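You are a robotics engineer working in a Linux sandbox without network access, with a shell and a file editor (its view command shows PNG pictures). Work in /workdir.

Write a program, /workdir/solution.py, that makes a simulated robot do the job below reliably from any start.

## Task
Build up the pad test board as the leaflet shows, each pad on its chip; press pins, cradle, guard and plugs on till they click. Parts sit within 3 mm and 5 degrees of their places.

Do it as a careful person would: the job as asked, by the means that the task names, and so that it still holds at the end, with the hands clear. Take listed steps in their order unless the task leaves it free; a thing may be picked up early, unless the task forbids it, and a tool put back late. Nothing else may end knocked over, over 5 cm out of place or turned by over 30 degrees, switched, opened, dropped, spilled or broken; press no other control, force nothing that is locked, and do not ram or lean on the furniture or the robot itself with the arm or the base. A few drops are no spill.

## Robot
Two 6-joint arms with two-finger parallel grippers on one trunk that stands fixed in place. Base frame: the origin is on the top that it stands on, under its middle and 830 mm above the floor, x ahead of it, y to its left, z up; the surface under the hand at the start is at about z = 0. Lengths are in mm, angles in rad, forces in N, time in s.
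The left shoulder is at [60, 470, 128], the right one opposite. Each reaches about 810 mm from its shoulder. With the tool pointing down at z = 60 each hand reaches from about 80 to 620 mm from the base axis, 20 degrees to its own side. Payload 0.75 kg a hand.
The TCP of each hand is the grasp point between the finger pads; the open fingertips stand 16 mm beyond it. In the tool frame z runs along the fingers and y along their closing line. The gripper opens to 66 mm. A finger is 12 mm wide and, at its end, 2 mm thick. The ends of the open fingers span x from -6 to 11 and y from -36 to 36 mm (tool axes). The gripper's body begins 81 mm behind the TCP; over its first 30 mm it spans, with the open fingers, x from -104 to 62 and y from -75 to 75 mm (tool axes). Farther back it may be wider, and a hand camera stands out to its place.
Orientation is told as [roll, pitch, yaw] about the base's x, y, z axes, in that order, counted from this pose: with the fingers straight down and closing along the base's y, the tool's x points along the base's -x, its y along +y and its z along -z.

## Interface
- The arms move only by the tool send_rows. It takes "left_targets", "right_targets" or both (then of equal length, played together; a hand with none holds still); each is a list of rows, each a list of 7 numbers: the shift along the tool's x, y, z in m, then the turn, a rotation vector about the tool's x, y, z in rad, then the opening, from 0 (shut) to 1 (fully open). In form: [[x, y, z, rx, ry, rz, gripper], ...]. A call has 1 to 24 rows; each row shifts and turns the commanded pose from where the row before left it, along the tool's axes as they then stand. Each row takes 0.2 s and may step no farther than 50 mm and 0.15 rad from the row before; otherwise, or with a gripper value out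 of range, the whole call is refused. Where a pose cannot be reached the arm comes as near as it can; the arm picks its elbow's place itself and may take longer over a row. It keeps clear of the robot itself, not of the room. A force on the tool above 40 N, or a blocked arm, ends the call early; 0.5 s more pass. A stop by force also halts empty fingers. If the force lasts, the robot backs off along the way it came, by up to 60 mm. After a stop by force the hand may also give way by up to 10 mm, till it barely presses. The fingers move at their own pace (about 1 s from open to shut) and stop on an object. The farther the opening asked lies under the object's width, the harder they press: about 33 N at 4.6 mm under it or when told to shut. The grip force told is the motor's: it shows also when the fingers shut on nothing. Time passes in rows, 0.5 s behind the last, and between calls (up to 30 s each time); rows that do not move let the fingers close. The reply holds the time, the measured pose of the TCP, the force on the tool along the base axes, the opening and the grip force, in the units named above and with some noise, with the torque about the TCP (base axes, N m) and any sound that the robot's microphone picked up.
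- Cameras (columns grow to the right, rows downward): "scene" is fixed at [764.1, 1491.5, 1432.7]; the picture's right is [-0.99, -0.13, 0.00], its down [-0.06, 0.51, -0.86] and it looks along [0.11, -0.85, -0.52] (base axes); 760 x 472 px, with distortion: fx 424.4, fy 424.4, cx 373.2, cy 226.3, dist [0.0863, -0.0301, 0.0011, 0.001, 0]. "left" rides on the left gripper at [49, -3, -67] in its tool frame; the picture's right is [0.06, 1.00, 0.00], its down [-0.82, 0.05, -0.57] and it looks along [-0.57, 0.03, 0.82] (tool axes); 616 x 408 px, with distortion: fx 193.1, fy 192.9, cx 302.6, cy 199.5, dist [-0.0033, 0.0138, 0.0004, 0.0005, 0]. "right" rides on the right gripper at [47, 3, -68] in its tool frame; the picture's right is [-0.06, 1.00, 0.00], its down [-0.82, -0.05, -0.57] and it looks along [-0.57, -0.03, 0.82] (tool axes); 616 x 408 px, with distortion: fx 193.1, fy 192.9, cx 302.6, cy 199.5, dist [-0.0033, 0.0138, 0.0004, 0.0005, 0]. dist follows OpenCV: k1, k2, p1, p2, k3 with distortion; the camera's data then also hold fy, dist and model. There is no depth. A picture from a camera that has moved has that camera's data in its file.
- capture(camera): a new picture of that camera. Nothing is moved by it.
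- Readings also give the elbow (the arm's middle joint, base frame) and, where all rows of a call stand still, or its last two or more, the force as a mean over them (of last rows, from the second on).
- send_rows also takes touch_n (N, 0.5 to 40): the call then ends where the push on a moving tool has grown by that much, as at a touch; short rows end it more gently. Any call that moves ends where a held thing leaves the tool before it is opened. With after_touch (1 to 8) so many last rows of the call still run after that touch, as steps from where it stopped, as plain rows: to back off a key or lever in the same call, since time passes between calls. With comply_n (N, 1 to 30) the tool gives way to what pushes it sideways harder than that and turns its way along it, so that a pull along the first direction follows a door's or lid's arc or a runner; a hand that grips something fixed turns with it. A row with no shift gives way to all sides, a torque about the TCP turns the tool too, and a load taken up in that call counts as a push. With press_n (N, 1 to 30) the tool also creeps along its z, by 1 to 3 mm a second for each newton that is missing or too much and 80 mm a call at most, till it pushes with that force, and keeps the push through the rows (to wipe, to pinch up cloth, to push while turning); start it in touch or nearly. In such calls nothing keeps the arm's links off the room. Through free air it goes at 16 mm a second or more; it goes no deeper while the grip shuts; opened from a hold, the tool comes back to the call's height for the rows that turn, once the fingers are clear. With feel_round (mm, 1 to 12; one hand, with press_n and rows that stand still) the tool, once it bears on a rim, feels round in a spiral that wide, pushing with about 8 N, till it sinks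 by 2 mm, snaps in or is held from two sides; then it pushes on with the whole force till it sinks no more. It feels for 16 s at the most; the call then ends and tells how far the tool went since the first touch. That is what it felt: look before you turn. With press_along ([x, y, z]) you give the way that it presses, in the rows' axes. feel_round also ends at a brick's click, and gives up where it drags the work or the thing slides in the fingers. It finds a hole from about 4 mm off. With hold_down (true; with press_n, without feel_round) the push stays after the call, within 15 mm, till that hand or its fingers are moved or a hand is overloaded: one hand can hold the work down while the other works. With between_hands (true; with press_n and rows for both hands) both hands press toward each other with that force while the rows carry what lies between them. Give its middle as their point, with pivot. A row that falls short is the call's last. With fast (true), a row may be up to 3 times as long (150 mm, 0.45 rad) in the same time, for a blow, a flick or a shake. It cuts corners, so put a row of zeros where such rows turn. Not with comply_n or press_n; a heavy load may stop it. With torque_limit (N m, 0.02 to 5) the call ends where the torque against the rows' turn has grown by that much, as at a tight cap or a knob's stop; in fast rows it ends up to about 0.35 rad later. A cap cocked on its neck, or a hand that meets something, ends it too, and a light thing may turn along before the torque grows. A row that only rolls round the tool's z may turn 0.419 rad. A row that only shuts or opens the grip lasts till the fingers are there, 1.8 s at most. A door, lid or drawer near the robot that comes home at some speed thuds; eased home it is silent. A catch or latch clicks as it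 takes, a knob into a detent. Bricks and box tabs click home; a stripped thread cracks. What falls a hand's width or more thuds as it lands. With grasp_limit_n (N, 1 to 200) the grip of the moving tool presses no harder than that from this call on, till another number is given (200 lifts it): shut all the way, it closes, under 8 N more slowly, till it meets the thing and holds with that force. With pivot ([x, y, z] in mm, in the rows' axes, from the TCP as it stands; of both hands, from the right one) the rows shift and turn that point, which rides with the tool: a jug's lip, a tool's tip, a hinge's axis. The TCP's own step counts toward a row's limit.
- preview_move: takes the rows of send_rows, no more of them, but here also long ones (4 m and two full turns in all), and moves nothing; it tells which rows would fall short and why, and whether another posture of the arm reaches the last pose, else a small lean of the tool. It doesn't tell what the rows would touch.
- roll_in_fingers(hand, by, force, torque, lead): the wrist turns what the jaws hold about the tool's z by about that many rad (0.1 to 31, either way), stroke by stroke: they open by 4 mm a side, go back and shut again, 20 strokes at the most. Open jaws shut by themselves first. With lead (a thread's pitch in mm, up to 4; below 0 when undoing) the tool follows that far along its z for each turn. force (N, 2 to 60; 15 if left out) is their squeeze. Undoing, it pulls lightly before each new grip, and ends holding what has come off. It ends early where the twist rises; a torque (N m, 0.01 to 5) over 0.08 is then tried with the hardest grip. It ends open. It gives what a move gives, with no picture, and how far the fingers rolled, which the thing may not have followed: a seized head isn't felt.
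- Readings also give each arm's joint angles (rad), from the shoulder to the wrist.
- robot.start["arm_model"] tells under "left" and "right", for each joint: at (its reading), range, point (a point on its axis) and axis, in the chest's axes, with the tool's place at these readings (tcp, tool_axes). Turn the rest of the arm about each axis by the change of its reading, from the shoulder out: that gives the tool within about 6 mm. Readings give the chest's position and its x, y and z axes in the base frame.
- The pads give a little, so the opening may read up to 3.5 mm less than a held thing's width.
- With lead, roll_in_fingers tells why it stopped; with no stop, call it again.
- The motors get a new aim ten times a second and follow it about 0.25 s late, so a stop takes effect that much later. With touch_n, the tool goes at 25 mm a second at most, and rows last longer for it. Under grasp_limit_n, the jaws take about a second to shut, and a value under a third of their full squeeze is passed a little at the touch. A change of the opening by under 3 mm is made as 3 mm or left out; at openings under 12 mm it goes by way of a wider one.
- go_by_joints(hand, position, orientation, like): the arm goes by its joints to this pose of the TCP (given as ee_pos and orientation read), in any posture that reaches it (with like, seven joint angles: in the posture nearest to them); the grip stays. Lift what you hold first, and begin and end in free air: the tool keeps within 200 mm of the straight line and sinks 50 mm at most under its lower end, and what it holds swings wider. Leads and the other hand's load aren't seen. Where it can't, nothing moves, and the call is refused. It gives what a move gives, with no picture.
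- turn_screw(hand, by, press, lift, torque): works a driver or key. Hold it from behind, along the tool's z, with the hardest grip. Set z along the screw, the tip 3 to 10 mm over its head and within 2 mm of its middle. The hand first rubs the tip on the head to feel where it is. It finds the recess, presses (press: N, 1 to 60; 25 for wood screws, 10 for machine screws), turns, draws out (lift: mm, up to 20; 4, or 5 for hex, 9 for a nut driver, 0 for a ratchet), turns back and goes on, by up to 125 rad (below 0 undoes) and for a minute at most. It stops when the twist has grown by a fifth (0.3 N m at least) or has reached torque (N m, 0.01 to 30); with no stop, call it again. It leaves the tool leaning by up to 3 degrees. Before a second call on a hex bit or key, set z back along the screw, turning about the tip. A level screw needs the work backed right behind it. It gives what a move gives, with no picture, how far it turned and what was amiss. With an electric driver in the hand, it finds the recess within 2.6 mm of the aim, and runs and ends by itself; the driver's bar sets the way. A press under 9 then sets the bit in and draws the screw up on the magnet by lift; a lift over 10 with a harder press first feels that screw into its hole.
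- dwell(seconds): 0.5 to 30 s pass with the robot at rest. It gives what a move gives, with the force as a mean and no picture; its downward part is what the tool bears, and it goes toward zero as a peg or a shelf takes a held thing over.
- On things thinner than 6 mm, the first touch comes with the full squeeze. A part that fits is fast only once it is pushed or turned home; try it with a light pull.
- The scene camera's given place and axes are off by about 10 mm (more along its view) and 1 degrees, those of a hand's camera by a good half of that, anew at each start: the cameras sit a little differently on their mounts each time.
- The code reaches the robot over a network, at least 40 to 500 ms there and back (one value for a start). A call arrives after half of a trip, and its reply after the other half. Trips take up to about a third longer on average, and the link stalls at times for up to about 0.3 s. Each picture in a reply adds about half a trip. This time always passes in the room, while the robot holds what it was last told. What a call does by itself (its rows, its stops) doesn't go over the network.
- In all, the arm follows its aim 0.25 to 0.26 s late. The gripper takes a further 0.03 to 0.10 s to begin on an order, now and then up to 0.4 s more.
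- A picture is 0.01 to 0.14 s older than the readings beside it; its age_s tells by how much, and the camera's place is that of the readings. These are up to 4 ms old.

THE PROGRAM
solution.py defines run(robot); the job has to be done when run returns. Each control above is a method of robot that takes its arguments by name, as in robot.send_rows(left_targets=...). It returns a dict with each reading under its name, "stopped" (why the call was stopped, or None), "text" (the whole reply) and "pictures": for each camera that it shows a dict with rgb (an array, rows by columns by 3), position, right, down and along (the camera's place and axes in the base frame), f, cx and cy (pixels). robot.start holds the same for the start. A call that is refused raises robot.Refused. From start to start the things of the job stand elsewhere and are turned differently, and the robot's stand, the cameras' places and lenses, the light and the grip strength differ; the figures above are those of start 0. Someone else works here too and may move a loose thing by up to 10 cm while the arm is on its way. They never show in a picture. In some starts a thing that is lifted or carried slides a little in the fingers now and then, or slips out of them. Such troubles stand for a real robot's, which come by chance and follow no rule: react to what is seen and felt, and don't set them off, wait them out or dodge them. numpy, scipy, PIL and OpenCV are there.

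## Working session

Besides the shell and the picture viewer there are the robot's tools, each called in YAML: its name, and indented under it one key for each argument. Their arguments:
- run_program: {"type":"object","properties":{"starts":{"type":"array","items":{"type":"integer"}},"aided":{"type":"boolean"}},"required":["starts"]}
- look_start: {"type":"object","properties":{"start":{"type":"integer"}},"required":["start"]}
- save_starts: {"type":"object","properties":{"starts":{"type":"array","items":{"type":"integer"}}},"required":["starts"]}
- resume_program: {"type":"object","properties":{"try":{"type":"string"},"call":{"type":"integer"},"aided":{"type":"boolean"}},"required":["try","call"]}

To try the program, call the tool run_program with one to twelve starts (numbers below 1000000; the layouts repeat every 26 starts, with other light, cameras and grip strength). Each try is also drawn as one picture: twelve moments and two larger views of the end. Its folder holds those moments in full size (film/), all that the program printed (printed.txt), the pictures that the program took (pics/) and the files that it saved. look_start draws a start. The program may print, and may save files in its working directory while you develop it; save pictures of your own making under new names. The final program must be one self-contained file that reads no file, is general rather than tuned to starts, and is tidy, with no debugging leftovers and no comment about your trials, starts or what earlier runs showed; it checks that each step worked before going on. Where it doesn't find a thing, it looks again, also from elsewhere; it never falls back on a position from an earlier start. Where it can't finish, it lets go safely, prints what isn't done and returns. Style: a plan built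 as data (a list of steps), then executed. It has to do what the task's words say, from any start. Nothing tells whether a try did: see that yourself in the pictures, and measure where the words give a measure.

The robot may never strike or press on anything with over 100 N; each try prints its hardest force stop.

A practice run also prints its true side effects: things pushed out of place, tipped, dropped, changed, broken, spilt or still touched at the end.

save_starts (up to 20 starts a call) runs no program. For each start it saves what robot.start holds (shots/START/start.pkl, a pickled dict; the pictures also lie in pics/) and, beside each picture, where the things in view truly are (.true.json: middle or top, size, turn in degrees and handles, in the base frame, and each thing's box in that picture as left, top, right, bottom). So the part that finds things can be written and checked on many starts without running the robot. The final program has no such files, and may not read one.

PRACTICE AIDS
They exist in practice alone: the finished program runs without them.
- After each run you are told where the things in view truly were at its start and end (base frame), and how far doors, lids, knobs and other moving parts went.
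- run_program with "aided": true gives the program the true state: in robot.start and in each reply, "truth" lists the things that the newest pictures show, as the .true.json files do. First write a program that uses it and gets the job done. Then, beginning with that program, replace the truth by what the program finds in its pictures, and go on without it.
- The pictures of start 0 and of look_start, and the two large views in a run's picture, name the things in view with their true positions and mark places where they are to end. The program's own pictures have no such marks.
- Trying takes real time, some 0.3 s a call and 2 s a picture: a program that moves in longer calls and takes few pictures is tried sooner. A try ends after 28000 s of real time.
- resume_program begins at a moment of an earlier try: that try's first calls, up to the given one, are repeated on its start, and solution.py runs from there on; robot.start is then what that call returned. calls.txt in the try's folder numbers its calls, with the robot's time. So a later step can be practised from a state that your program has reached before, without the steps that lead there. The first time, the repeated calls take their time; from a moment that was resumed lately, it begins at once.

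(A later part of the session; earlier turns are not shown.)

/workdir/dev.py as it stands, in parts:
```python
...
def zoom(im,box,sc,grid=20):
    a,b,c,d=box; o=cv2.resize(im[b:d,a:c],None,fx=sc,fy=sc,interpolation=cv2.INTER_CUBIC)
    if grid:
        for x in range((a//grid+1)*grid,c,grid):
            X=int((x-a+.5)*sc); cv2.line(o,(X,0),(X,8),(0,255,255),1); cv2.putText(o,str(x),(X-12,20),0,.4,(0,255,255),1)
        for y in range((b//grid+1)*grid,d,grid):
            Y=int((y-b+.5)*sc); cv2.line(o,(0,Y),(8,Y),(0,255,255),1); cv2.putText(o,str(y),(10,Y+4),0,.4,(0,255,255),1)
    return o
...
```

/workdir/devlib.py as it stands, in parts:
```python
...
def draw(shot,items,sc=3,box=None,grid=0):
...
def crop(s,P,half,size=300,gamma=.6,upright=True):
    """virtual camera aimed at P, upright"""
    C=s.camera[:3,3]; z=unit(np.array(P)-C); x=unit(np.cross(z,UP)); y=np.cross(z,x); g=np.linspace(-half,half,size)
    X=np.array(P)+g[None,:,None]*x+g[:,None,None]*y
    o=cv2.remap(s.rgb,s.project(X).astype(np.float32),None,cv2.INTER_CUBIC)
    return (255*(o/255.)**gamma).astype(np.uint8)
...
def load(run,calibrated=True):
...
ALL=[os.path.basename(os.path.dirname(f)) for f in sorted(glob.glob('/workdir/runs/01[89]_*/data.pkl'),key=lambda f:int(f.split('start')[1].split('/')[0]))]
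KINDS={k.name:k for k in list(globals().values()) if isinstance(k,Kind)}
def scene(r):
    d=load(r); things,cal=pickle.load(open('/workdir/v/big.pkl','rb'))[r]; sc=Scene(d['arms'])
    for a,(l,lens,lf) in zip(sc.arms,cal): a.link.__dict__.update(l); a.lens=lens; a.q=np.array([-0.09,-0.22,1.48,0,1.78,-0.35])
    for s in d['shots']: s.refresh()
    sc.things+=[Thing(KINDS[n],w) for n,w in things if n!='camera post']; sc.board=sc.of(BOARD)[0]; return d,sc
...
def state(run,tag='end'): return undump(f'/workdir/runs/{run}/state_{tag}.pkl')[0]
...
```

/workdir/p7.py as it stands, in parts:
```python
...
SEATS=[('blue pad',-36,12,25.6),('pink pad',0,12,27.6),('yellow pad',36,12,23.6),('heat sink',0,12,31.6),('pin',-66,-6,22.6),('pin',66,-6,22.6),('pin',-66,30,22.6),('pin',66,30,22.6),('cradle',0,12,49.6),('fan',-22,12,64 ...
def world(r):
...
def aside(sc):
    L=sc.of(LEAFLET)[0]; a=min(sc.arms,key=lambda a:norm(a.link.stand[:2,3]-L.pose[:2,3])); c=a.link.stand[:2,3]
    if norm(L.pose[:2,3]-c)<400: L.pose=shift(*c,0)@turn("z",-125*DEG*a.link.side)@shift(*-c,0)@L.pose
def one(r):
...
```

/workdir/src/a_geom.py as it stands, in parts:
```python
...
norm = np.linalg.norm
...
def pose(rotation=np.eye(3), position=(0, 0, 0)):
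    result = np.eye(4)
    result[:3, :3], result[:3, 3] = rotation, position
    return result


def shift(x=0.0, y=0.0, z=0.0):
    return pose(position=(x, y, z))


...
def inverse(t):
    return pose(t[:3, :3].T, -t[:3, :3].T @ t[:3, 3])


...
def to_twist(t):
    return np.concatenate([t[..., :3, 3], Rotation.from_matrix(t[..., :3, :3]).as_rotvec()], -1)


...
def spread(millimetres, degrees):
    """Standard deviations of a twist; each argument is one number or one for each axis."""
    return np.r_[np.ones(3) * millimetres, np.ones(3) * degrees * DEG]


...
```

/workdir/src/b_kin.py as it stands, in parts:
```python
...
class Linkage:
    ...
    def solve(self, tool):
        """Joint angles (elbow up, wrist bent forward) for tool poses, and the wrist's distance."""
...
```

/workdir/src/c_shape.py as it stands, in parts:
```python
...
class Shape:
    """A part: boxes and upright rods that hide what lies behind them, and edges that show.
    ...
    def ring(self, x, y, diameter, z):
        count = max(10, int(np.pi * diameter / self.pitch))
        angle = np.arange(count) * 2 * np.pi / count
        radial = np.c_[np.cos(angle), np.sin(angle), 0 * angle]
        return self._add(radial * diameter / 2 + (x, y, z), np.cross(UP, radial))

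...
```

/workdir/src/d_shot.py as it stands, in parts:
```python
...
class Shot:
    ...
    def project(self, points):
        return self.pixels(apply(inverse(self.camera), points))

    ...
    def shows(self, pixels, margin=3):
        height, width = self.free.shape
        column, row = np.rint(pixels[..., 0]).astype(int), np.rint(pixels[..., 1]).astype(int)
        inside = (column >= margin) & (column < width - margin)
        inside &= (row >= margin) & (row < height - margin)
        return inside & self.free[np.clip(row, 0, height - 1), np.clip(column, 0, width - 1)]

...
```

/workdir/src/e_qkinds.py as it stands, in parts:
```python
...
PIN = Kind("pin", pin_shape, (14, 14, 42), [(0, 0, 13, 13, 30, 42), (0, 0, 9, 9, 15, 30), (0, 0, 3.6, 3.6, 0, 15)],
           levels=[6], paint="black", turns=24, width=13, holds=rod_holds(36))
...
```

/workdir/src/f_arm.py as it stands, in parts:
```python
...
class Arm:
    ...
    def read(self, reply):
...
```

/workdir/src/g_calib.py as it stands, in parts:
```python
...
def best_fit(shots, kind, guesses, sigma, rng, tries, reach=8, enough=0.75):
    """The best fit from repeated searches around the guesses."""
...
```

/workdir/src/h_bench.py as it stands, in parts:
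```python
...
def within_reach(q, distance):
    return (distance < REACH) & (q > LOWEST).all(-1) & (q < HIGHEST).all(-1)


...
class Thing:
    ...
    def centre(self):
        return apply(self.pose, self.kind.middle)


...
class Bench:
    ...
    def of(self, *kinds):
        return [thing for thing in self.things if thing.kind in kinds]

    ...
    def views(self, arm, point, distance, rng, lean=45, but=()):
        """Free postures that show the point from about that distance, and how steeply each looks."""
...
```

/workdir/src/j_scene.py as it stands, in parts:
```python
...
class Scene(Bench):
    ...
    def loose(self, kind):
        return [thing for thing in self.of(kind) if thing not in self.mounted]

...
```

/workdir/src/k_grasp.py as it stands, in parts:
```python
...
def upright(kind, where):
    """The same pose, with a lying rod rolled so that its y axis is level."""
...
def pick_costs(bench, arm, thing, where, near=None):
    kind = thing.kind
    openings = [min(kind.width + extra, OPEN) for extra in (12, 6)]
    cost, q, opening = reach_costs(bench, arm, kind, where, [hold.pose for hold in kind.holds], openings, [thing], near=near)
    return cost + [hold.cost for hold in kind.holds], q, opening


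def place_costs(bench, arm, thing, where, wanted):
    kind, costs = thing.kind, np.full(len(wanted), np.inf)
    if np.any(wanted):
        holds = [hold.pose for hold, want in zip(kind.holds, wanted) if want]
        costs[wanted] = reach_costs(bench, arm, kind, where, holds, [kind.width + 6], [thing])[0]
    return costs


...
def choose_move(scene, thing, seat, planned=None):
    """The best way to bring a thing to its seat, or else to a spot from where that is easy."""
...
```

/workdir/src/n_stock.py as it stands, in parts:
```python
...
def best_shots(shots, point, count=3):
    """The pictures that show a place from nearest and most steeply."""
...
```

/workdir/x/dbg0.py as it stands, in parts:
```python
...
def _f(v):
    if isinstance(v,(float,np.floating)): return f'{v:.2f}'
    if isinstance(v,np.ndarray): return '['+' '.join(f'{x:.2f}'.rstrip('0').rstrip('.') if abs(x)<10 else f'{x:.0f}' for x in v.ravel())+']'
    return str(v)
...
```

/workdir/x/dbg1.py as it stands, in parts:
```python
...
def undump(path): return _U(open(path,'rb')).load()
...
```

resume_program:
  try: "runs/041_start10"
  call: 503
  aided: true

```text
start 10: the program ran to its end; ended at 1245 s after 210 calls; force stops 0; side effects: none; picture: runs/042_start10/film.png
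truly, at the start (base frame, mm): pad test board middle [400.0, 74.0, 22.0], turned 143.0 degrees; gap pad middle [243.0, -132.0, 19.0], turned 46.0 degrees; gap pad middle [288.0, -85.0, 18.0], turned 46.0 degrees; gap pad middle [198.0, -179.0, 20.0], turned 46.0 degrees; heat sink middle [187.0, -79.0, 23.0], turned 46.0 degrees; cooling fan middle [678.0, 358.0, 17.0], turned 171.0 degrees; cooling fan middle [436.0, 260.0, 18.0], turned 134.0 degrees; push pin middle [149.0, -214.0, 8.0], turned -168.0 degrees; push pin middle [8.0, -118.0, 6.0], turned 159.0 degrees; fan cradle middle [529.0, 151.0, 20.0], turned -86.0 degrees; fan guard middle [664.0, 232.0, 15.0], turned 132.0 degrees; sensor plug middle [470.0, 221.0, 14.0], turned -126.0 degrees; sensor plug middle [587.0, 444.0, 14.0], turned -84.0 degrees; sensor plug middle [627.0, 388.0, 14.0], turned 177.0 degrees; heat sink board middle [196.0, -87.0, 13.0], turned 46.0 degrees; test board leaflet middle [158.0, 253.0, 133.0], turned 39.0 degrees
truly, at the end (base frame, mm): pad test board middle [400.0, 74.0, 22.0], turned 143.0 degrees; heat sink middle [393.0, 64.0, 47.0], turned 144.0 degrees; cooling fan middle [678.0, 358.0, 17.0], turned 171.0 degrees; cooling fan middle [436.0, 260.0, 18.0], turned 134.0 degrees; push pin middle [329.0, 89.0, 44.0], turned -30.0 degrees; push pin middle [456.0, 39.0, 43.0], turned 38.0 degrees; fan cradle middle [529.0, 151.0, 20.0], turned -86.0 degrees; fan guard middle [664.0, 232.0, 15.0], turned 132.0 degrees; sensor plug middle [470.0, 221.0, 14.0], turned -126.0 degrees; sensor plug middle [587.0, 444.0, 14.0], turned -84.0 degrees; sensor plug middle [627.0, 388.0, 14.0], turned 177.0 degrees; test board leaflet middle [185.0, 671.0, 133.0], turned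 162.0 degrees; table sign middle [622.0, 651.0, 55.0], turned -41.0 degrees; fan board middle [556.0, 291.0, 13.0], turned 42.0 degrees
truly, parts that move: seventh island drawer slides from 0 (shut) to 360 (open) mm: 0 at the start, 0 to 0 on the way, 0 at the end; sixth island drawer slides from 0 (shut) to 360 (open) mm: 0 at the start, 0 to 0 on the way, 0 at the end
T right heard: snap
  #701 pushed -1.70 1 [1.9 6.6 13] [0.66 -1.33 -1.7]
  #711 board 0.72 2109 [-1.48 -2.25 -1.3 -0.39 -0.06 0.17]
  #711 mounted 0.55 174 [1.39 -0.96 0.05 -0 -0.02 -0]
  #711 ok 90s
== [9] press the third pin in call 711 t=1233
  #713 move pin left inf True 25
press the third pin in: the pin can't be grasped
  #713 move pin left inf True 25
press the third pin in: the pin can't be grasped
  #713 move pin left inf True 25
press the third pin in: the pin can't be grasped
  #713 FAILED 6s
.........................................................................................................................................................................................................................................................................................................................................................................................................................................................................................................................................................................................................................................................................................................................................................................................................................................................................................................................................................................................................................................................................................................................................................................................................................................................................................................................................................................................................................................................................................................................................................................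.............................................................................................................................................................................................................................................................................................................................................................................................................................................................................................
```

```bash
cd /workdir; cut -c1-150 runs/042_start10/printed.txt | head -80; grep lower runs/042_start10/trace.txt | cut -c1-100
```

```text
== [6] set the heat sink on the pads call 503 t=0
  #505 move heat sink left 0.08 True 62
  #513 approach heat sink [0.67]
  #513   truth heat sink [182 -79 23] err [-4.94 0.34 0.14] tilt 0 
  #520 at -0.25 [-0.19 0.3 0.28] 8.78
  #521 shut 49.50
  #529 held 0.80 669 [0.81 0.03 0.53 -0.22 -0.33 -0.13] [0.81 0.03 0.53]
  #529 board 0.56 454 [-3.11 -0.48 1.23 -0.2 2.01 0.87]
  #531 over True [-0.15 -0.14 0.96]
  #536 over True [-0.31 -0.04 -0.4]
  #543 in 0 -1.26 [-2.04 -0.19 -1.26]
  #552 board 0.66 655 [1.86 0.65 -2.44 -0.68 -1.52 -0.73]
  #552 mounted 0.66 1553 [0.47 0.51 0.03 0.02 -0.17 0.15]
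  #552 ok 45s
== [7] press the first pin in call 552 t=998
  #554 move pin right 1.68 True 25
  #563 approach pin [0.73 0.35 0.16 0.1]
  #563   truth pin [2.56 -118 6.24] err [-5.44 0.31 0.24] tilt 86 
  #571 at 2.22 [1.39 -1.16 -1.79] 26.09
  #572 shut 12.50
  #583 held 0.52 59 [-5.26 0 1.72 -0.22 7.33 -0] [-4.63 -0.02 1.73]
  #583 board 0.68 2119 [1.11 -0.17 1.36 1.15 -0.36 0.09]
  #588 over True [-0.48 -0.01 -0.2]
  #590 held 0.56 59 [-4.98 0.07 1.9 -0.4 8.78 0.01] [-5.12 0.07 1.9]
  #590 board 0.63 1071 [-1.58 1.48 0.89 1.23 0.66 -0.6]
  #593 over True [-0.1 0.11 -0.01]
  #603 in 0 2.43 [-1.31 0.74 2.43]
  #608 TEXT right heard: snap
  #608 pushed -2.31 1 [1.2 1.3 17] [-1.52 0.66 -2.31]
  #618 board 0.73 1662 [1.42 -1.28 -0.65 -1.2 -0.8 0.77]
  #618 mounted 0.49 174 [-0.71 0.77 -0.02 0.02 -0.01 0]
  #618 ok 65s
== [8] press the second pin in call 618 t=1107
  #620 move pin right 1.92 True 25
  #628 approach pin [0.61 0.27 0 0]
  #628   truth pin [144 -214 7.96] err [-5.24 0.42 -0.04] tilt 93 
  #637 at 2.05 [1.3 0.49 -1.6] 33.05
  #638 shut 12.50
  #647 held 0.56 49 [0.15 -0.54 0.98 -0.67 0.32 -0] [-0.12 -0.53 0.98]
  #647 board 0.66 2231 [1.22 0.21 0.35 -0.03 0.1 -0.55]
  #652 over True [0.06 -0.77 0.39]
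  #654 held 0.52 59 [-1.51 -1.98 0.86 -2.04 2.35 -0.01] [-1.45 -1.98 0.86]
  #654 board 0.53 1089 [0.55 1.39 0.64 0.18 -0.01 -0.02]
  #660 over True [-0.16 0.09 -0.14]
  #666 in 0 12.89 [0.33 0.48 13]
  #673 over True [-0.21 -0.17 0.06]
  #675 held 0.54 59 [-6.6 -2.22 0.54 -2.69 9.09 -0.11] [-5.59 -2.27 0.53]
  #675 board 0.52 1087 [0.31 0.48 0.36 0.16 0.27 -0.16]
  #682 over True [-0.02 -0.05 0.25]
  #696 in 1 0.95 [0.41 -1.24 0.95]
  #701 TEXT right heard: snap
  #701 pushed -1.70 1 [1.9 6.6 13] [0.66 -1.33 -1.7]
  #711 board 0.72 2109 [-1.48 -2.25 -1.3 -0.39 -0.06 0.17]
  #711 mounted 0.55 174 [1.39 -0.96 0.05 -0 -0.02 -0]
  #711 ok 90s
== [9] press the third pin in call 711 t=1233
  #713 move pin left inf True 25
press the third pin in: the pin can't be grasped
  #713 move pin left inf True 25
press the third pin in: the pin can't be grasped
  #713 move pin left inf True 25
press the third pin in: the pin can't be grasped
  #713 FAILED 6s
......................................................................................................................................................
#537 lower [-0.26 0.08 12] [0.04 -0.81 0.09] 0 [-4.4 5 1.2]
#538 lower [-0.16 -0.02 11] [0.04 -0.81 0.09] 0 [-0.7 0.8 4.1]
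#539 lower [-1.39 -0.14 7.89] [-0.15 -1.31 0.28] 2.71 [-3 2.2 5.2]
#540 lower [-1.6 -0.13 7.19] [-0.15 -1.32 0.51] 0 [-2.7 1.8 7.9]
#541 lower [-1.55 -0.36 6.78] [-0.09 -1.22 0.46] 1.66 [-2.6 2.6 8.9]
#542 lower [-2.09 -0.21 -0.17] [-0.4 -1.28 0.64] 4.07 [1.6 -3 3.5]
#543 lower [-2.04 -0.19 -1.26] [-0.47 -1.38 0.64] 0.57 [-12 14 -1.2]
#594 lower [0.99 0.51 16] [0.14 0.86 -0.92] 0 [2.8 0.3 3.8]
#595 lower [-1.46 -0.24 9.93] [0.87 -0.03 -0.89] 3.50 [-6.8 -3.2 4.3]
#596 lower [-1.26 0.32 9.63] [0.52 -0.32 -0.55] 0.00 [5.9 2.5 1.7]
#597 lower [-1.4 0.42 8.56] [0.41 -0.35 -0.31] 2.72 [6.5 3.4 1.7]
#598 lower [-1.39 0.43 8.36] [0.41 -0.35 -0.25] 3.39 [6.9 3.5 2.3]
#599 lower [-1.41 0.52 5.2] [0.76 0.51 -0.34] 6.36 [6.2 5.4 3.3]
#600 lower [-1.4 0.54 4.65] [1.09 -0.15 0.3] 2.86 [2.8 1.3 1.9]
#601 lower [-1.44 0.33 3.16] [-0.13 -0.24 0.86] 4.93 [9.8 6.5 4.3]
#602 lower [-1.4 0.34 3.15] [-0.13 -0.25 1.03] 4.51 [-4.3 -6.1 10]
#603 lower [-1.31 0.74 2.43] [0.05 -0.56 1.26] 7.99 [-4 -4.7 13]
#604 lower [-1.24 0.76 2.42] [0 -0.3 1.16] 1.00 [-8.9 -7 5.6]
#605 lower [-1.26 0.79 2.31] [-0.06 -0.02 0.99] 4.46 [-7.5 -4.9 9.5]
#606 lower [-1.14 0.93 2.21] [-0.13 0.31 0.87] 7.41 [-0.1 0.3 13]
#607 lower [-1.1 0.82 1.94] [-0.25 0.34 0.87] 10.35 [-2.1 -2 14]
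#608 lower [-1.52 0.66 -2.31] [-0 0.52 0.62] 12.45 [1.2 1.3 17]
#661 lower [0.22 0.17 15] [-0.67 0.31 0.08] 0 [-1.2 -12 2.9]
#662 lower [0.02 0.22 14] [-0.47 0.22 0.15] 0.21 [-2.3 -17 2.3]
#663 lower [0.12 0.43 14] [-0.49 0.33 0.15] 0.49 [-1.3 -14 4]
#664 lower [0.15 0.49 13] [-0.11 0.5 -0.13] 3.78 [-3.1 -15 6.9]
#665 lower [0.35 0.5 13] [-0.13 0.62 -0.12] 6.55 [-1.5 -3.2 11]
#666 lower [0.33 0.48 13] [0.06 0.82 -0.35] 9.59 [1.6 15 13]
#683 lower [0.04 0.49 16] [-0.39 0.2 -0.38] 0 [-1.3 -0.3 3.4]
#684 lower [-0.34 -0.47 12] [-0.07 0.02 -0.26] 2.26 [-0.7 1.3 4]
#685 lower [-0.06 -0.2 10] [-0.18 0.01 -0.18] 0 [-2.9 -11 5.2]
#686 lower [0.02 -0.22 10] [-0.34 0.22 -0.03] 0.11 [-2.6 -11 5]
#687 lower [-0.14 -0.97 7.29] [0.03 -0.07 -0.16] 3.23 [-2.7 -3.9 5.2]
#688 lower [-0.16 -1.03 7.07] [0.44 -0.07 -0.35] 0 [-3.4 7.1 1.6]
#689 lower [0.08 -1.15 4.75] [-0.08 -0.07 -0.41] 2.93 [0.5 12 1.6]
#690 lower [0.12 -1.08 4.32] [0.3 -0.13 -0.66] 0.33 [-1.2 8.7 -0.1]
#691 lower [0.24 -1.08 3.86] [-0.14 -0.13 -0.57] 2.72 [-0.6 9.9 1.9]
#692 lower [0.32 -1.18 3.75] [-0.08 0.19 -0.93] 5.00 [-0.9 12 3.9]
#693 lower [0.14 -1.18 2.88] [-0.04 0.2 -1.1] 8.22 [-1.5 8.1 8.2]
#694 lower [0.37 -1.19 2.34] [0.02 -0.02 -1.28] 9.43 [-1 12 9.4]
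#695 lower [0.27 -1.25 1.6] [-0.05 -0.43 -1.72] 11.52 [-0.4 -0.4 11]
#696 lower [0.41 -1.24 0.95] [-0.24 -0.91 -2.07] 13.08 [1 15 14]
#697 lower [0.38 -1.28 0.94] [0.44 -0.81 -2.44] 1.60 [-1.4 -2.8 2.3]
#698 lower [0.61 -1.12 0.95] [-0.26 -0.91 -2.12] 5.04 [-1.1 3.1 11]
#699 lower [0.73 -1.16 0.88] [-0.18 -0.78 -2.25] 8.54 [-1.1 11 12]
#700 lower [0.74 -1.17 0.79] [-0.37 -0.91 -2.5] 11.68 [1.2 14 13]
#701 lower [0.66 -1.33 -1.7] [-0.55 -1.63 -2.5] 14.71 [1.9 6.6 13]
```

```bash
cd /workdir; cat > t4.py <<'E'
from devlib import *
from devlib import _f
sc=state('042_start10',8); V=undump('runs/042_start10/views.pkl'); ims=[]
for call,kind,where,shots in V:
    if call in (590,654):
        s=shots[-1]; s.blockers=[(kind.shape,where)]
        f=best_fit([s],sc.assembly,[sc.board.pose],spread(2,.6),sc.rng,2,8,.55); print(f.score,_f(to_twist(inverse(sc.board.pose)@f.pose)/spread(1,1)))
        s.rgb=np.uint8(255*(s.rgb/255)**.7)
        ims.append(np.hstack([zoom(s.rgb,(170,40,450,260),2.5,0),draw(s,[(sc.assembly.shape,f.pose)],2.5,(170,40,450,260))]))
cv2.imwrite('v/vv.png',np.vstack(ims)[...,::-1])
E
python t4.py
```

```text
0.632986419956351 [-1.44 1.29 0.71 1.19 0.83 -0.78]
0.530073723825568 [1.9 1.97 1.19 0.4 0.13 -0.6]
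```

View /workdir/v/vv.png

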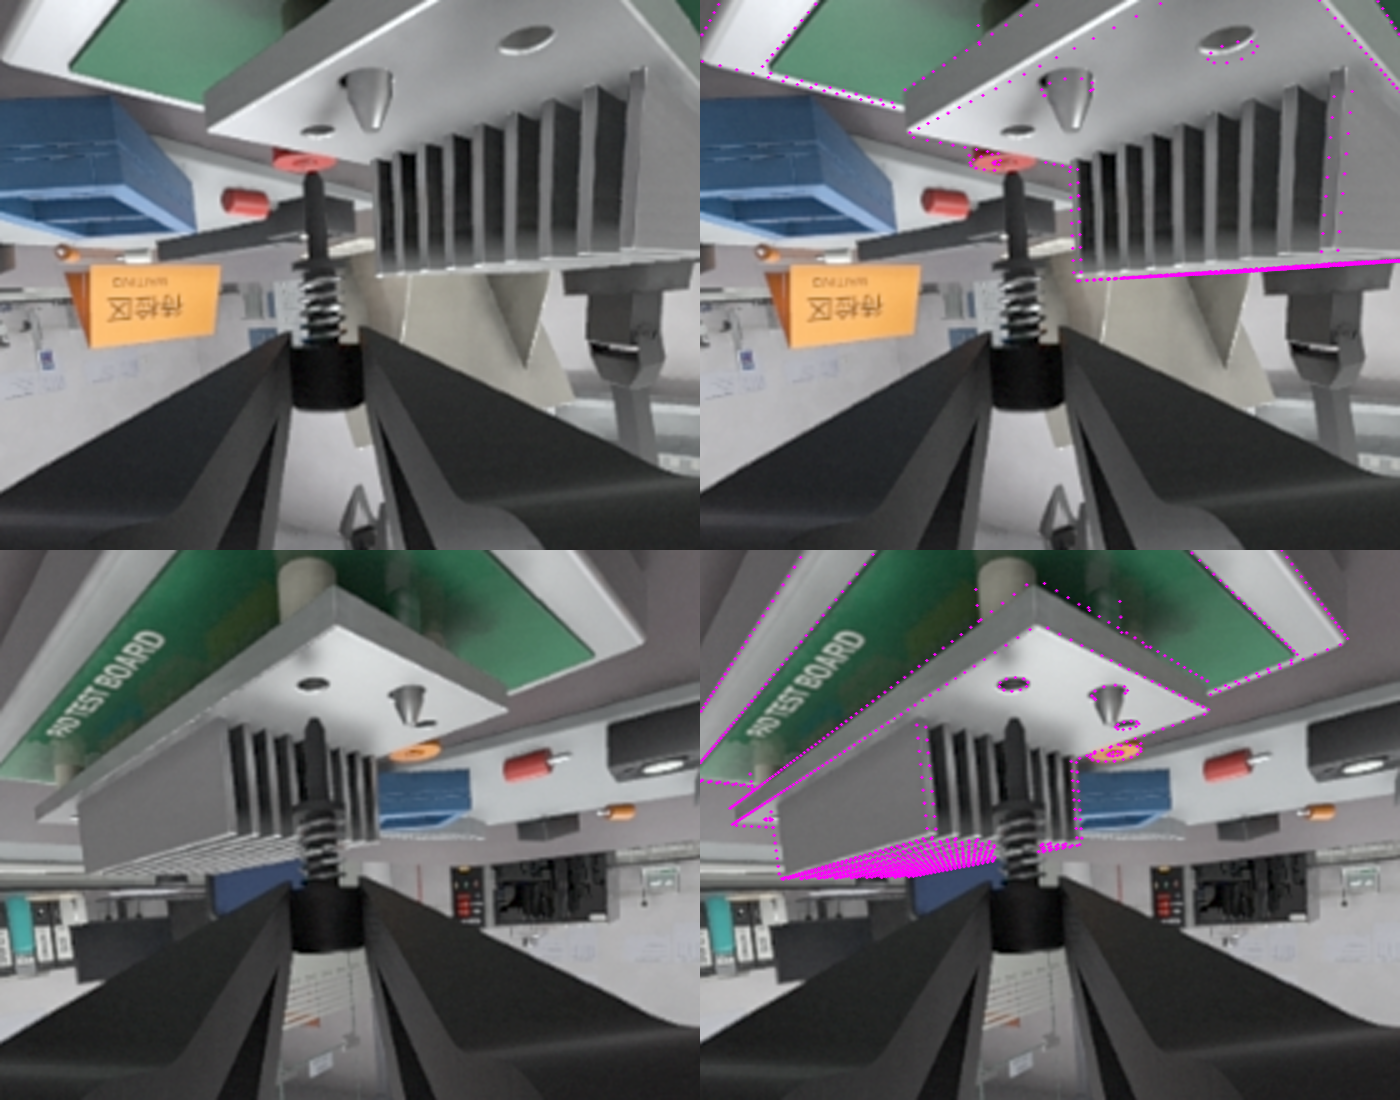

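```bash
cd /workdir; cat > t4.py <<'E'
from devlib import *
from devlib import _f
sc=state('042_start10'); seat=sc.board.pose@shift(66,-6,22.6)
names=['ground','robot']
for th in sc.loose(PIN):
    print(_f(th.centre),_f(th.pose[:3,2]))
    for arm in sc.arms:
        print(' ',arm.name,_f(pick_costs(sc,arm,th,th.pose)[0]),'\n   ',_f(place_costs(sc,arm,th,seat,np.ones(len(PIN.holds),bool))))
d=load('019_start10')
for t in d['truth']:
    if 'pin' in t['name']: print(t)
E
python t4.py; cat p7.py
```

```text
[51 -56 9.47] [-0.99 -0.14 -0.06]
  left [inf inf inf inf inf inf inf inf inf inf inf inf inf inf inf inf inf inf inf inf inf inf inf inf inf inf inf inf inf] 
    [0 0.03 0.03 0.19 0.14 0.32 0.37 0.44 0.39 0.47 0.53 0.62 0.55 0.72 0.68 inf inf inf inf inf inf inf inf inf inf inf inf inf inf]
  right [inf inf inf inf inf inf inf inf inf inf inf inf inf inf inf inf inf inf inf inf inf inf inf inf inf inf inf inf inf] 
    [inf inf inf 0.35 0.62 0.84 0.28 0.36 2.45 4.7 0.9 3.25 5 3.72 inf inf inf inf inf inf inf inf inf inf inf inf inf inf inf]
[168 44 15] [0.69 0.72 0.08]
  left [inf inf inf inf inf inf inf inf inf inf inf inf inf inf inf inf inf inf inf inf inf inf inf inf inf inf inf inf inf] 
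    [0 0.03 0.03 0.19 0.14 0.32 0.37 0.44 0.39 0.47 0.53 0.62 0.55 0.72 0.68 inf inf inf inf inf inf inf inf inf inf inf inf inf inf]
  right [inf inf inf inf inf inf inf inf inf inf inf inf inf inf inf inf inf inf inf inf inf inf inf inf inf inf inf inf inf] 
    [inf inf inf 0.35 0.62 0.84 0.28 0.36 2.45 4.7 0.9 3.25 5 3.72 inf inf inf inf inf inf inf inf inf inf inf inf inf inf inf]
{'name': 'push pin', 'centre': [149.0, -214.0, 8.0], 'size': [14.0, 14.0, 42.0], 'yaw': -168.0, 'tilt': 95, 'foot_top_z': [-3.0, 20.0]}
{'name': 'push pin', 'centre': [8.0, -118.0, 6.0], 'size': [14.0, 14.0, 42.0], 'yaw': 159.0, 'tilt': 82, 'foot_top_z': [-7.0, 18.0]}
{'name': 'push pin', 'centre': [174.0, 43.0, 14.0], 'size': [14.0, 14.0, 42.0], 'yaw': -83.0, 'tilt': 83, 'foot_top_z': [3.0, 24.0]}
{'name': 'push pin', 'centre': [56.0, -57.0, 8.0], 'size': [14.0, 14.0, 42.0], 'yaw': -71.0, 'tilt': 95, 'foot_top_z': [-2.0, 19.0]}
from devlib import *
from multiprocessing import Pool
import time
cv2.setNumThreads(1)
O=pickle.load(open('v/close.pkl','rb')); Z={(z[0],z[1]):z for z in pickle.load(open('v/pins.pkl','rb'))}
Bench.on_top=lambda s,p:np.ones(p.shape[:-1],bool)
SEATS=[('blue pad',-36,12,25.6),('pink pad',0,12,27.6),('yellow pad',36,12,23.6),('heat sink',0,12,31.6),('pin',-66,-6,22.6),('pin',66,-6,22.6),('pin',-66,30,22.6),('pin',66,30,22.6),('cradle',0,12,49.6),('fan',-22,12,64.6),('fan',22,12,64.6),('guard',0,12,72.6),('red plug',-40,-39,21.7),('white plug',0,-39,21.7),('orange plug',40,-39,21.7)]
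def world(r):
    d,sc=scene(r); seen=set()
    for o in sorted([o for o in O if o['run']==r],key=lambda o:-max([x['m'] for x in o['res'] if norm(x['err'])<14],default=0)):
        if o['i'] in seen: continue
        seen.add(o['i']); k=KINDS[o['kind']]; g=[x for x in o['res'] if norm(x['err'])<14]
        w=Z[r,o['i']][2] if (r,o['i']) in Z else g[0]['pose'] if g else shift(*o['t']['centre'])@shift(z=-21)
        w=w.copy(); w[2,3]+=o['t']['centre'][2]-apply(w,k.middle)[2]
        if o['t']['tilt']==0: w=flat(*apply(w,k.middle)[:2],o['t']['centre'][2]-k.middle[2],heading(w))
        sc.things.append(Thing(k,w))
    for a in sc.arms: a.q=a.link.solve(shift(*a.link.stand[:2,3])@turn('z',-5*DEG*a.link.side)@shift(300,0,320)@pose(DOWNWARD))[0]
    return d,sc
def aside(sc):
    L=sc.of(LEAFLET)[0]; a=min(sc.arms,key=lambda a:norm(a.link.stand[:2,3]-L.pose[:2,3])); c=a.link.stand[:2,3]
    if norm(L.pose[:2,3]-c)<400: L.pose=shift(*c,0)@turn("z",-125*DEG*a.link.side)@shift(*-c,0)@L.pose
def one(r):
    d,sc=world(r); aside(sc); t0=time.time(); done=[]; o=r[9:].ljust(3); rng=np.random.default_rng(0)
    for n,x,y,z in SEATS:
        c=[t for t in sc.of(KINDS[n]) if t not in done]; seat=sc.board.pose@shift(x,y,z)
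        if not c: o+=' none'; continue
        t=c[0]; m=choose_move(sc,t,seat,rng,sc.arms); o+=f' {m.arm.name[0]}{m.cost:.0f}'
        if np.isinf(m.cost): o+=f'[{n} pick {[round(pick_costs(sc,a,t.kind,t.pose)[0].min(),1) for a in sc.arms]} seat {[round(place_costs(sc,a,t,seat,np.array([h.final for h in t.kind.holds]))[0].min(),1) for a in sc.arms]}]'.replace('np.float64','')
        elif m.goal is not seat: t.pose=m.goal; m=choose_move(sc,t,seat,rng,sc.arms); o+=f'>{m.arm.name[0]}{m.cost:.0f}'+('' if m.goal is seat else '>')
        t.pose=seat; done.append(t)
    print(o,f'{time.time()-t0:.0f}s',flush=True)
if __name__=='__main__': Pool(2).map(one,ALL,1)
```

```bash
cd /workdir; cat >> devlib.py <<'E'
def why(sc,th,where=None,opening=None,n=3):
    k=th.kind; where=th.pose if where is None else where; lying=k.round and abs(where[2,2])<.95
    tools=upright(k,where)@(k.turns[::12] if lying else k.turns)@np.array([h.pose for h in k.holds])[:,None]
    names=['ground','robot']+[t.kind.name for t in sc.things if t is not th]
    for arm in sc.arms:
        q,r=arm.link.solve(tools); ok=within_reach(q,r)&(tools[...,2,2]<-.45); idx=np.argwhere(ok)
        if not len(idx): print('  ',arm.name,'out of reach',r.min().round()); continue
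        room=sc.room(arm,q[ok],opening or k.width+6,[th]); room[:,0]+=2.5
        for i in np.argsort(-room.min(1))[:n]:
            print('  ',arm.name,'hold',idx[i],'lean',int(np.degrees(np.arccos(-tools[tuple(idx[i])][2,2]))),[(names[j],round(float(room[i,j]),1)) for j in np.argsort(room[i])[:3]])
E
cat > t4.py <<'E'
from devlib import *
from devlib import _f
sc=state('042_start10'); seat=sc.board.pose@shift(66,-6,22.6)
for th in sc.loose(PIN): print(_f(th.centre)); why(sc,th)
d=load('019_start10'); ims=[]
for p in ([56,-57,8],[174,43,14]):
    for s in best_shots(d['shots'],np.array(p,float),2): ims.append(crop(s,np.array(p)+(-5,1,0),90,400,.7))
cv2.imwrite('v/vv.png',np.hstack(ims)[...,::-1])
E
python t4.py
```

```text
[51 -56 9.47]
   left hold [27  1] lean 36 [('camera post', -13.6), ('heat sink tray', -4.8), ('ground', 3.8)]
   left hold [28  0] lean 36 [('camera post', -16.7), ('heat sink tray', -2.5), ('ground', 5.1)]
   left hold [25  1] lean 26 [('camera post', -18.8), ('heat sink tray', -1.4), ('ground', 5.5)]
   right hold [27  1] lean 36 [('camera post', -13.6), ('heat sink tray', -4.8), ('ground', 3.8)]
   right hold [28  0] lean 36 [('camera post', -16.7), ('heat sink tray', -2.5), ('ground', 5.1)]
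   right hold [25  1] lean 26 [('camera post', -18.8), ('heat sink tray', -1.4), ('ground', 5.5)]
[168 44 15]
   left hold [15  0] lean 15 [('heat sink tray', -2.6), ('ground', 5.8), ('pin', 47.5)]
   left hold [6 0] lean 45 [('heat sink tray', -2.8), ('ground', 4.6), ('board', 7.5)]
   left hold [5 1] lean 45 [('heat sink tray', -2.8), ('ground', 4.6), ('pin', 13.3)]
   right hold [15  0] lean 15 [('heat sink tray', -2.6), ('ground', 5.8), ('pin', 47.5)]
   right hold [18  0] lean 2 [('heat sink tray', -3.3), ('ground', 6.8), ('camera post', 60.0)]
   right hold [16  1] lean 15 [('heat sink tray', -3.4), ('ground', 5.8), ('camera post', 51.4)]
```

View /workdir/v/vv.png

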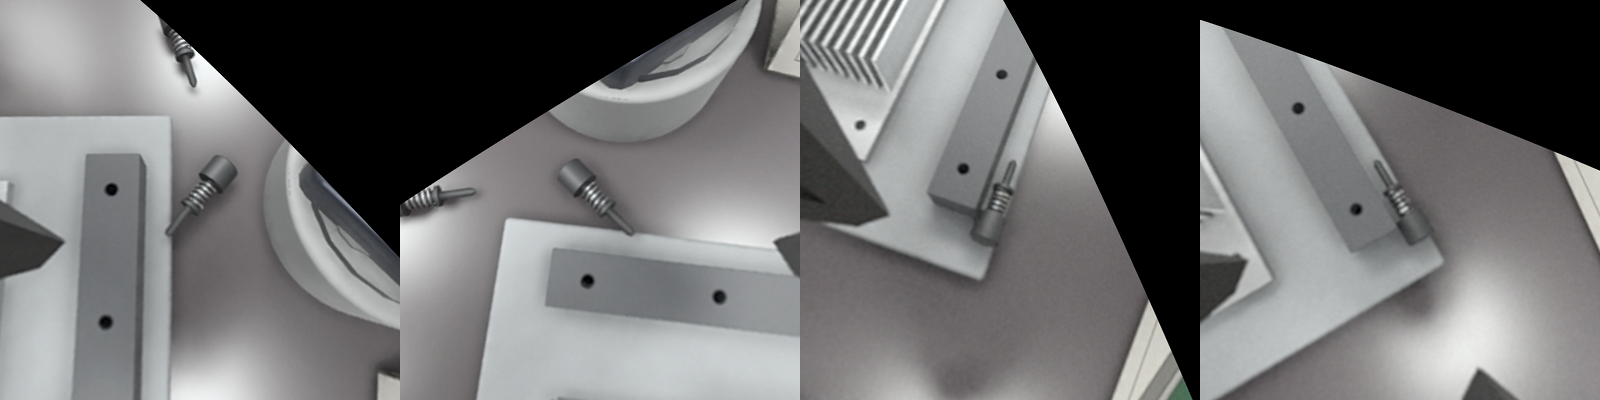

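```bash
cd /workdir; python - <<'E'
s=open('p7.py').read()
s=s.replace("Bench.on_top=lambda s,p:np.ones(p.shape[:-1],bool)\n","")
a=s.index('def one(r)')
s=s[:a]+'''def one(r):
    d,sc=world(r); aside(sc); t0=time.time(); done=[]; o=r[9:].ljust(3); import io,contextlib; buf=io.StringIO()
    for n,x,y,z in SEATS:
        c=[t for t in sc.of(KINDS[n]) if t not in done]; seat=sc.board.pose@shift(x,y,z)
        if not c: o+=' none'; continue
        t=c[0]; m=choose_move(sc,t,seat); o+=f' {m.arm.name[0]}{m.cost:.0f}'
        if np.isinf(m.cost):
            with contextlib.redirect_stdout(buf):
                print('  ',n,t.centre.round(),t.pose[:3,2].round(2),'pick',[round(float(pick_costs(sc,a,t,t.pose)[0].min()),1) for a in sc.arms],'seat',[round(float(place_costs(sc,a,t,seat,np.array([h.final for h in t.kind.holds])).min()),1) for a in sc.arms]); why(sc,t,n=1)
        elif m.goal is not seat: t.pose=m.goal; m=choose_move(sc,t,seat); o+=f'>{m.arm.name[0]}{m.cost:.0f}'+('' if m.goal is seat else '>')
        t.pose=seat; done.append(t)
    print(o,f'{time.time()-t0:.0f}s\\n'+buf.getvalue(),flush=True,end='')
if __name__=='__main__': Pool(2).map(one,[r for r in ALL if len(sys.argv)<2 or r.split('start')[1] in sys.argv[1:]],1)
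'''
open('p7.py','w').write(s)
E
time python p7.py 2>&1 | cut -c1-170
```

```text
1   r2 r1 r5 r2 r4>r1 r1 r4>r1 linf l3>r0 r1 r0 r1 r5 l1 l1 15s
   pin [ 798. -333.   14.] [-0.82  0.57  0.09] pick [inf, inf] seat [inf, 0.0]
   left out of reach 877.0
   right out of reach 620.0
0   r1 r1 r1 r1 r4>r1 linf linf r1 l2 l1 r1 l2 l4>r1 l3>r1 r4>r1 20s
   pin [ 494. -244.   14.] [-0.53  0.84  0.08] pick [inf, inf] seat [0.3, 0.3]
   left out of reach 616.0
   right hold [10  0] lean 35 [('heat sink tray', -3.6), ('ground', 3.7), ('board', 9.4)]
   pin [ 703. -256.   14.] [ 0.79 -0.24 -0.57] pick [inf, inf] seat [0.0, 0.0]
   left out of reach 830.0
   right out of reach 560.0
4   l1 l1 l2 l1 r2 l1 r4>l1 r2 linf l0 l1 l3 l4>l1 linf linf 10s
   cradle [687. 206.  20.] [0. 0. 1.] pick [inf, inf] seat [0.0, inf]
   left out of reach 656.0
   right out of reach 797.0
   white plug [681. 426.   7.] [-0.71  0.7  -0.1 ] pick [inf, inf] seat [0.1, 0.2]
   left hold [17  1] lean 12 [('ground', -4.0), ('fan tray', 35.0), ('sign', 51.9)]
   right out of reach 1078.0
   orange plug [508. 292.  14.] [-0.72  0.69  0.04] pick [inf, inf] seat [0.2, 0.2]
   left hold [4 1] lean 57 [('fan tray', -3.8), ('ground', 2.5), ('camera post', 60.0)]
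   right out of reach 863.0
2   l0 l0 l0 l0 l6 l1 l1 l3>l1 r0 r0 r0 r0 r2 r1 r4>r1 17s
5   r0 r0 r1 r0 l7>l1 r4>l1 r1 r5 l1 l1 l1 linf l4>r1 l4>r1 l4>r1 24s
   guard [732. 237.  12.] [ 0.16 -0.03  0.99] pick [inf, inf] seat [0.4, 0.0]
   left out of reach 726.0
   right out of reach 860.0
7   l0 l0 l0 l0 l2 l4>l1 l2 l1 r0 r0 l1 r1 r4>r1 r6>r1 r6>r1 27s
8   r1 r1 r3 r1 r1 r2 r4>r1 r4>r1 r0 r0 r0 r2 r2 linf l1 14s
   white plug [276. 198.  14.] [-0.92 -0.39 -0.01] pick [0.0, inf] seat [inf, 0.4]
   left hold [20  0] lean 0 [('ground', 4.7), ('robot', 60.0), ('camera post', 60.0)]
   right out of reach 589.0
9   l1 l1 l1 l0 l4 r4>r1 linf l4>l1 l3 l1 l2 l4 l3>l1 none l6>l1 15s
   pin [262.  92.   6.] [ 0.96 -0.29  0.02] pick [inf, inf] seat [0.0, 0.3]
   left hold [12  1] lean 33 [('ground', -2.1), ('pin', 0.5), ('board', 14.4)]
   right out of reach 599.0
10  r1 l0 r1 l0 linf r3 r1 l9>l1 l0 l0 l1 l2 l2 l1 l4>l1 11s
   pin [ 51. -56.   8.] [-0.99 -0.12 -0.07] pick [inf, inf] seat [0.0, 0.1]
   left hold [27  1] lean 35 [('camera post', -13.3), ('heat sink tray', -6.1), ('ground', 2.3)]
   right hold [27  1] lean 35 [('camera post', -13.3), ('heat sink tray', -6.1), ('ground', 2.3)]
12  r1 r0 r1 r0 r4>l1 r7>r1 linf none r2 l1 r0 r0 l3 l3 l1 10s
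   pin [ 727. -204.    6.] [ 0.04 -0.99  0.15] pick [inf, inf] seat [0.2, 0.1]
   left out of reach 848.0
   right out of reach 678.0
11  r0 r0 r0 r1 linf r9>r1 r4>r1 l0 linf l0 l0 linf l1 l3>l1 l1 17s
   pin [244. -85.  14.] [0.99 0.04 0.12] pick [inf, inf] seat [0.0, 0.0]
   left hold [17  1] lean 0 [('heat sink tray', -6.8), ('ground', 6.6), ('pin', 17.4)]
   right hold [6 0] lean 43 [('heat sink tray', -5.9), ('heat sink', -5.2), ('board', -3.0)]
   cradle [574.  73.  19.] [ 0.09 -0.09  0.99] pick [inf, inf] seat [0.0, 0.5]
   left out of reach 607.0
   right out of reach 626.0
   guard [714. 212.  12.] [ 0.11 -0.09  0.99] pick [inf, inf] seat [0.0, 0.7]
   left out of reach 702.0
   right out of reach 787.0
13  r0 r0 r0 r0 r1 linf r3>l1 r5>l1 l1 l1 l1 l3 l1 l1 l1 13s
   pin [184.  10.   6.] [-0.79 -0.61  0.09] pick [inf, inf] seat [0.0, 0.2]
   left hold [18  0] lean 1 [('ground', -2.0), ('heat sink tray', -0.7), ('camera post', 6.5)]
   right hold [17  1] lean 1 [('ground', -2.0), ('heat sink tray', -0.5), ('camera post', 44.2)]
14  l0 l0 l0 l0 l1 l1 l1 l4>l1 r0 r1 r0 r0 l1 r2 r4>l1 15s
15  r0 r0 r0 l2 r1 l3>l1 r1 linf l1 l0 l0 l8>l0 l4>l1 l2 l3 18s
   pin [ 141. -105.   14.] [0.82 0.55 0.13] pick [inf, inf] seat [0.1, 0.1]
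   left hold [18  0] lean 0 [('heat sink tray', -2.0), ('ground', 6.6), ('camera post', 31.1)]
   right hold [18  0] lean 0 [('heat sink tray', -2.0), ('ground', 6.6), ('camera post', 31.1)]
17  r0 r0 r0 r0 linf r1 linf r4>r1 l0 l1 l1 l3 l4>l1 l1 l3 14s
   pin [  60. -135.   14.] [-0.63 -0.77  0.12] pick [inf, inf] seat [0.0, 0.0]
   left hold [22  0] lean 13 [('heat sink tray', -4.8), ('camera post', -1.2), ('ground', 5.4)]
   right hold [15  0] lean 13 [('heat sink tray', -4.7), ('ground', 5.4), ('pin', 13.6)]
   pin [274. -41.   6.] [ 0.99 -0.09  0.13] pick [inf, inf] seat [0.0, 0.1]
   left hold [20  0] lean 7 [('ground', -12.6), ('board', -7.3), ('heat sink', 12.4)]
   right hold [19  1] lean 7 [('ground', -12.6), ('board', -7.3), ('heat sink', 14.4)]
20  l1 l1 r2 l0 r8>r1 r3 r1 r1 l3 l1 l7>l0 l1 none l5>l1 l4>l1 19s
19  l0 l0 l0 l0 l4>l1 l8>l1 linf l7>l1 r0 r0 r0 r0 r1 r1 r1 21s
   pin [332. 258.  14.] [0.02 0.99 0.12] pick [inf, inf] seat [0.0, 0.1]
   left hold [19  1] lean 6 [('heat sink tray', -3.9), ('ground', 6.0), ('leaflet', 40.0)]
   right out of reach 646.0
21  r0 r0 r1 r0 r6 r3 r1 l0 l2 l0 l1 l2 l4>r1 l5>r1 linf 14s
   orange plug [436. 223.  14.] [-0.52  0.86 -0.  ] pick [inf, inf] seat [inf, 0.2]
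   left hold [6 0] lean 50 [('fan tray', -5.5), ('ground', -4.9), ('camera post', 60.0)]
   right out of reach 732.0
23  r1 l1 l2 l1 r5>r1 l1 r1 l1 l1 l1 l1 l5 l4>r1 l5>r1 l4>r2 17s
24  l1 l1 r1 l2 r1 r1 r1 l1 l3 l1 l1 l1 l4>l1 l1 l3>l1 10s
32  r1 r0 r1 r0 r1 r1 r1 r1 r0 r2 r0 r2 l1 linf l1 4s
   white plug [309. -44.   6.] [-1.   -0.05 -0.02] pick [inf, inf] seat [0.4, 0.4]
   left hold [21  1] lean 5 [('ground', -2.9), ('board', -0.3), ('pin', 6.1)]
   right hold [21  1] lean 5 [('ground', -2.9), ('board', -0.3), ('pin', 6.1)]
25  r1 r1 r0 r0 r3>r1 r4>l1 r3>l1 r1 linf l1 l1 linf l2 l2 l1 15s
   cradle [556. 130.  20.] [0. 0. 1.] pick [inf, inf] seat [0.5, 0.0]
   left out of reach 602.0
   right out of reach 621.0
   guard [668. 254.  16.] [0. 0. 1.] pick [inf, inf] seat [0.6, 0.0]
   left out of reach 613.0
   right out of reach 785.0
42  r0 r0 r0 r0 r1 r3 r3>r1 r0 l0 r1 r0 l0 linf l3>l1 l2 13s
   red plug [286.  62.   6.] [ 0.8   0.6  -0.09] pick [inf, inf] seat [0.2, 0.0]
   left hold [22  0] lean 1 [('ground', -15.6), ('board', -7.6), ('pin', 4.1)]
   right hold [21  1] lean 1 [('ground', -15.6), ('board', -7.4), ('pin', 3.9)]
real	3m7.467s
user	5m58.810s
sys	0m4.973s
```

```bash
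cd /workdir; cat > t4.py <<'E'
from devlib import *
from devlib import _f
d,sc=scene('019_start10'); ims=[]
c=[s for s in d['shots'] if s.shows(s.project(np.array([[0,0,20.],[0,0,120]]))).all() and norm(s.camera[:2,3])<420]
c.sort(key=lambda s:norm(s.camera[:2,3])); print(len(c),[_f(s.camera[:3,3]) for s in c])
sh=Shape(4).ring(0,0,100,0).ring(0,0,100,40).ring(0,0,100,140).ring(0,0,60,200)
for s in c[::max(1,len(c)//4)][:4]:
    s.rgb=np.uint8(255*(s.rgb/255)**.7); s.blockers=[]; ims.append(draw(s,[(sh,np.eye(4))],1.15,(0,0,616,408)))
cv2.imwrite('v/vv.png',np.vstack([np.hstack(ims[:2]),np.hstack(ims[2:4])])[...,::-1])
E
python t4.py
```

```text
1 ['[201 -110 372]']Traceback (most recent call last):
  File "/workdir/t4.py", line 9, in <module>
    cv2.imwrite('v/vv.png',np.vstack([np.hstack(ims[:2]),np.hstack(ims[2:4])])[...,::-1])
                                                         ~~~~~~~~~^^^^^^^^^^
    return _nx.concatenate(arrs, 1, dtype=dtype, casting=casting)
           ~~~~~~~~~~~~~~~^^^^^^^^^^^^^^^^^^^^^^^^^^^^^^^^^^^^^^^
ValueError: need at least one array to concatenate
```

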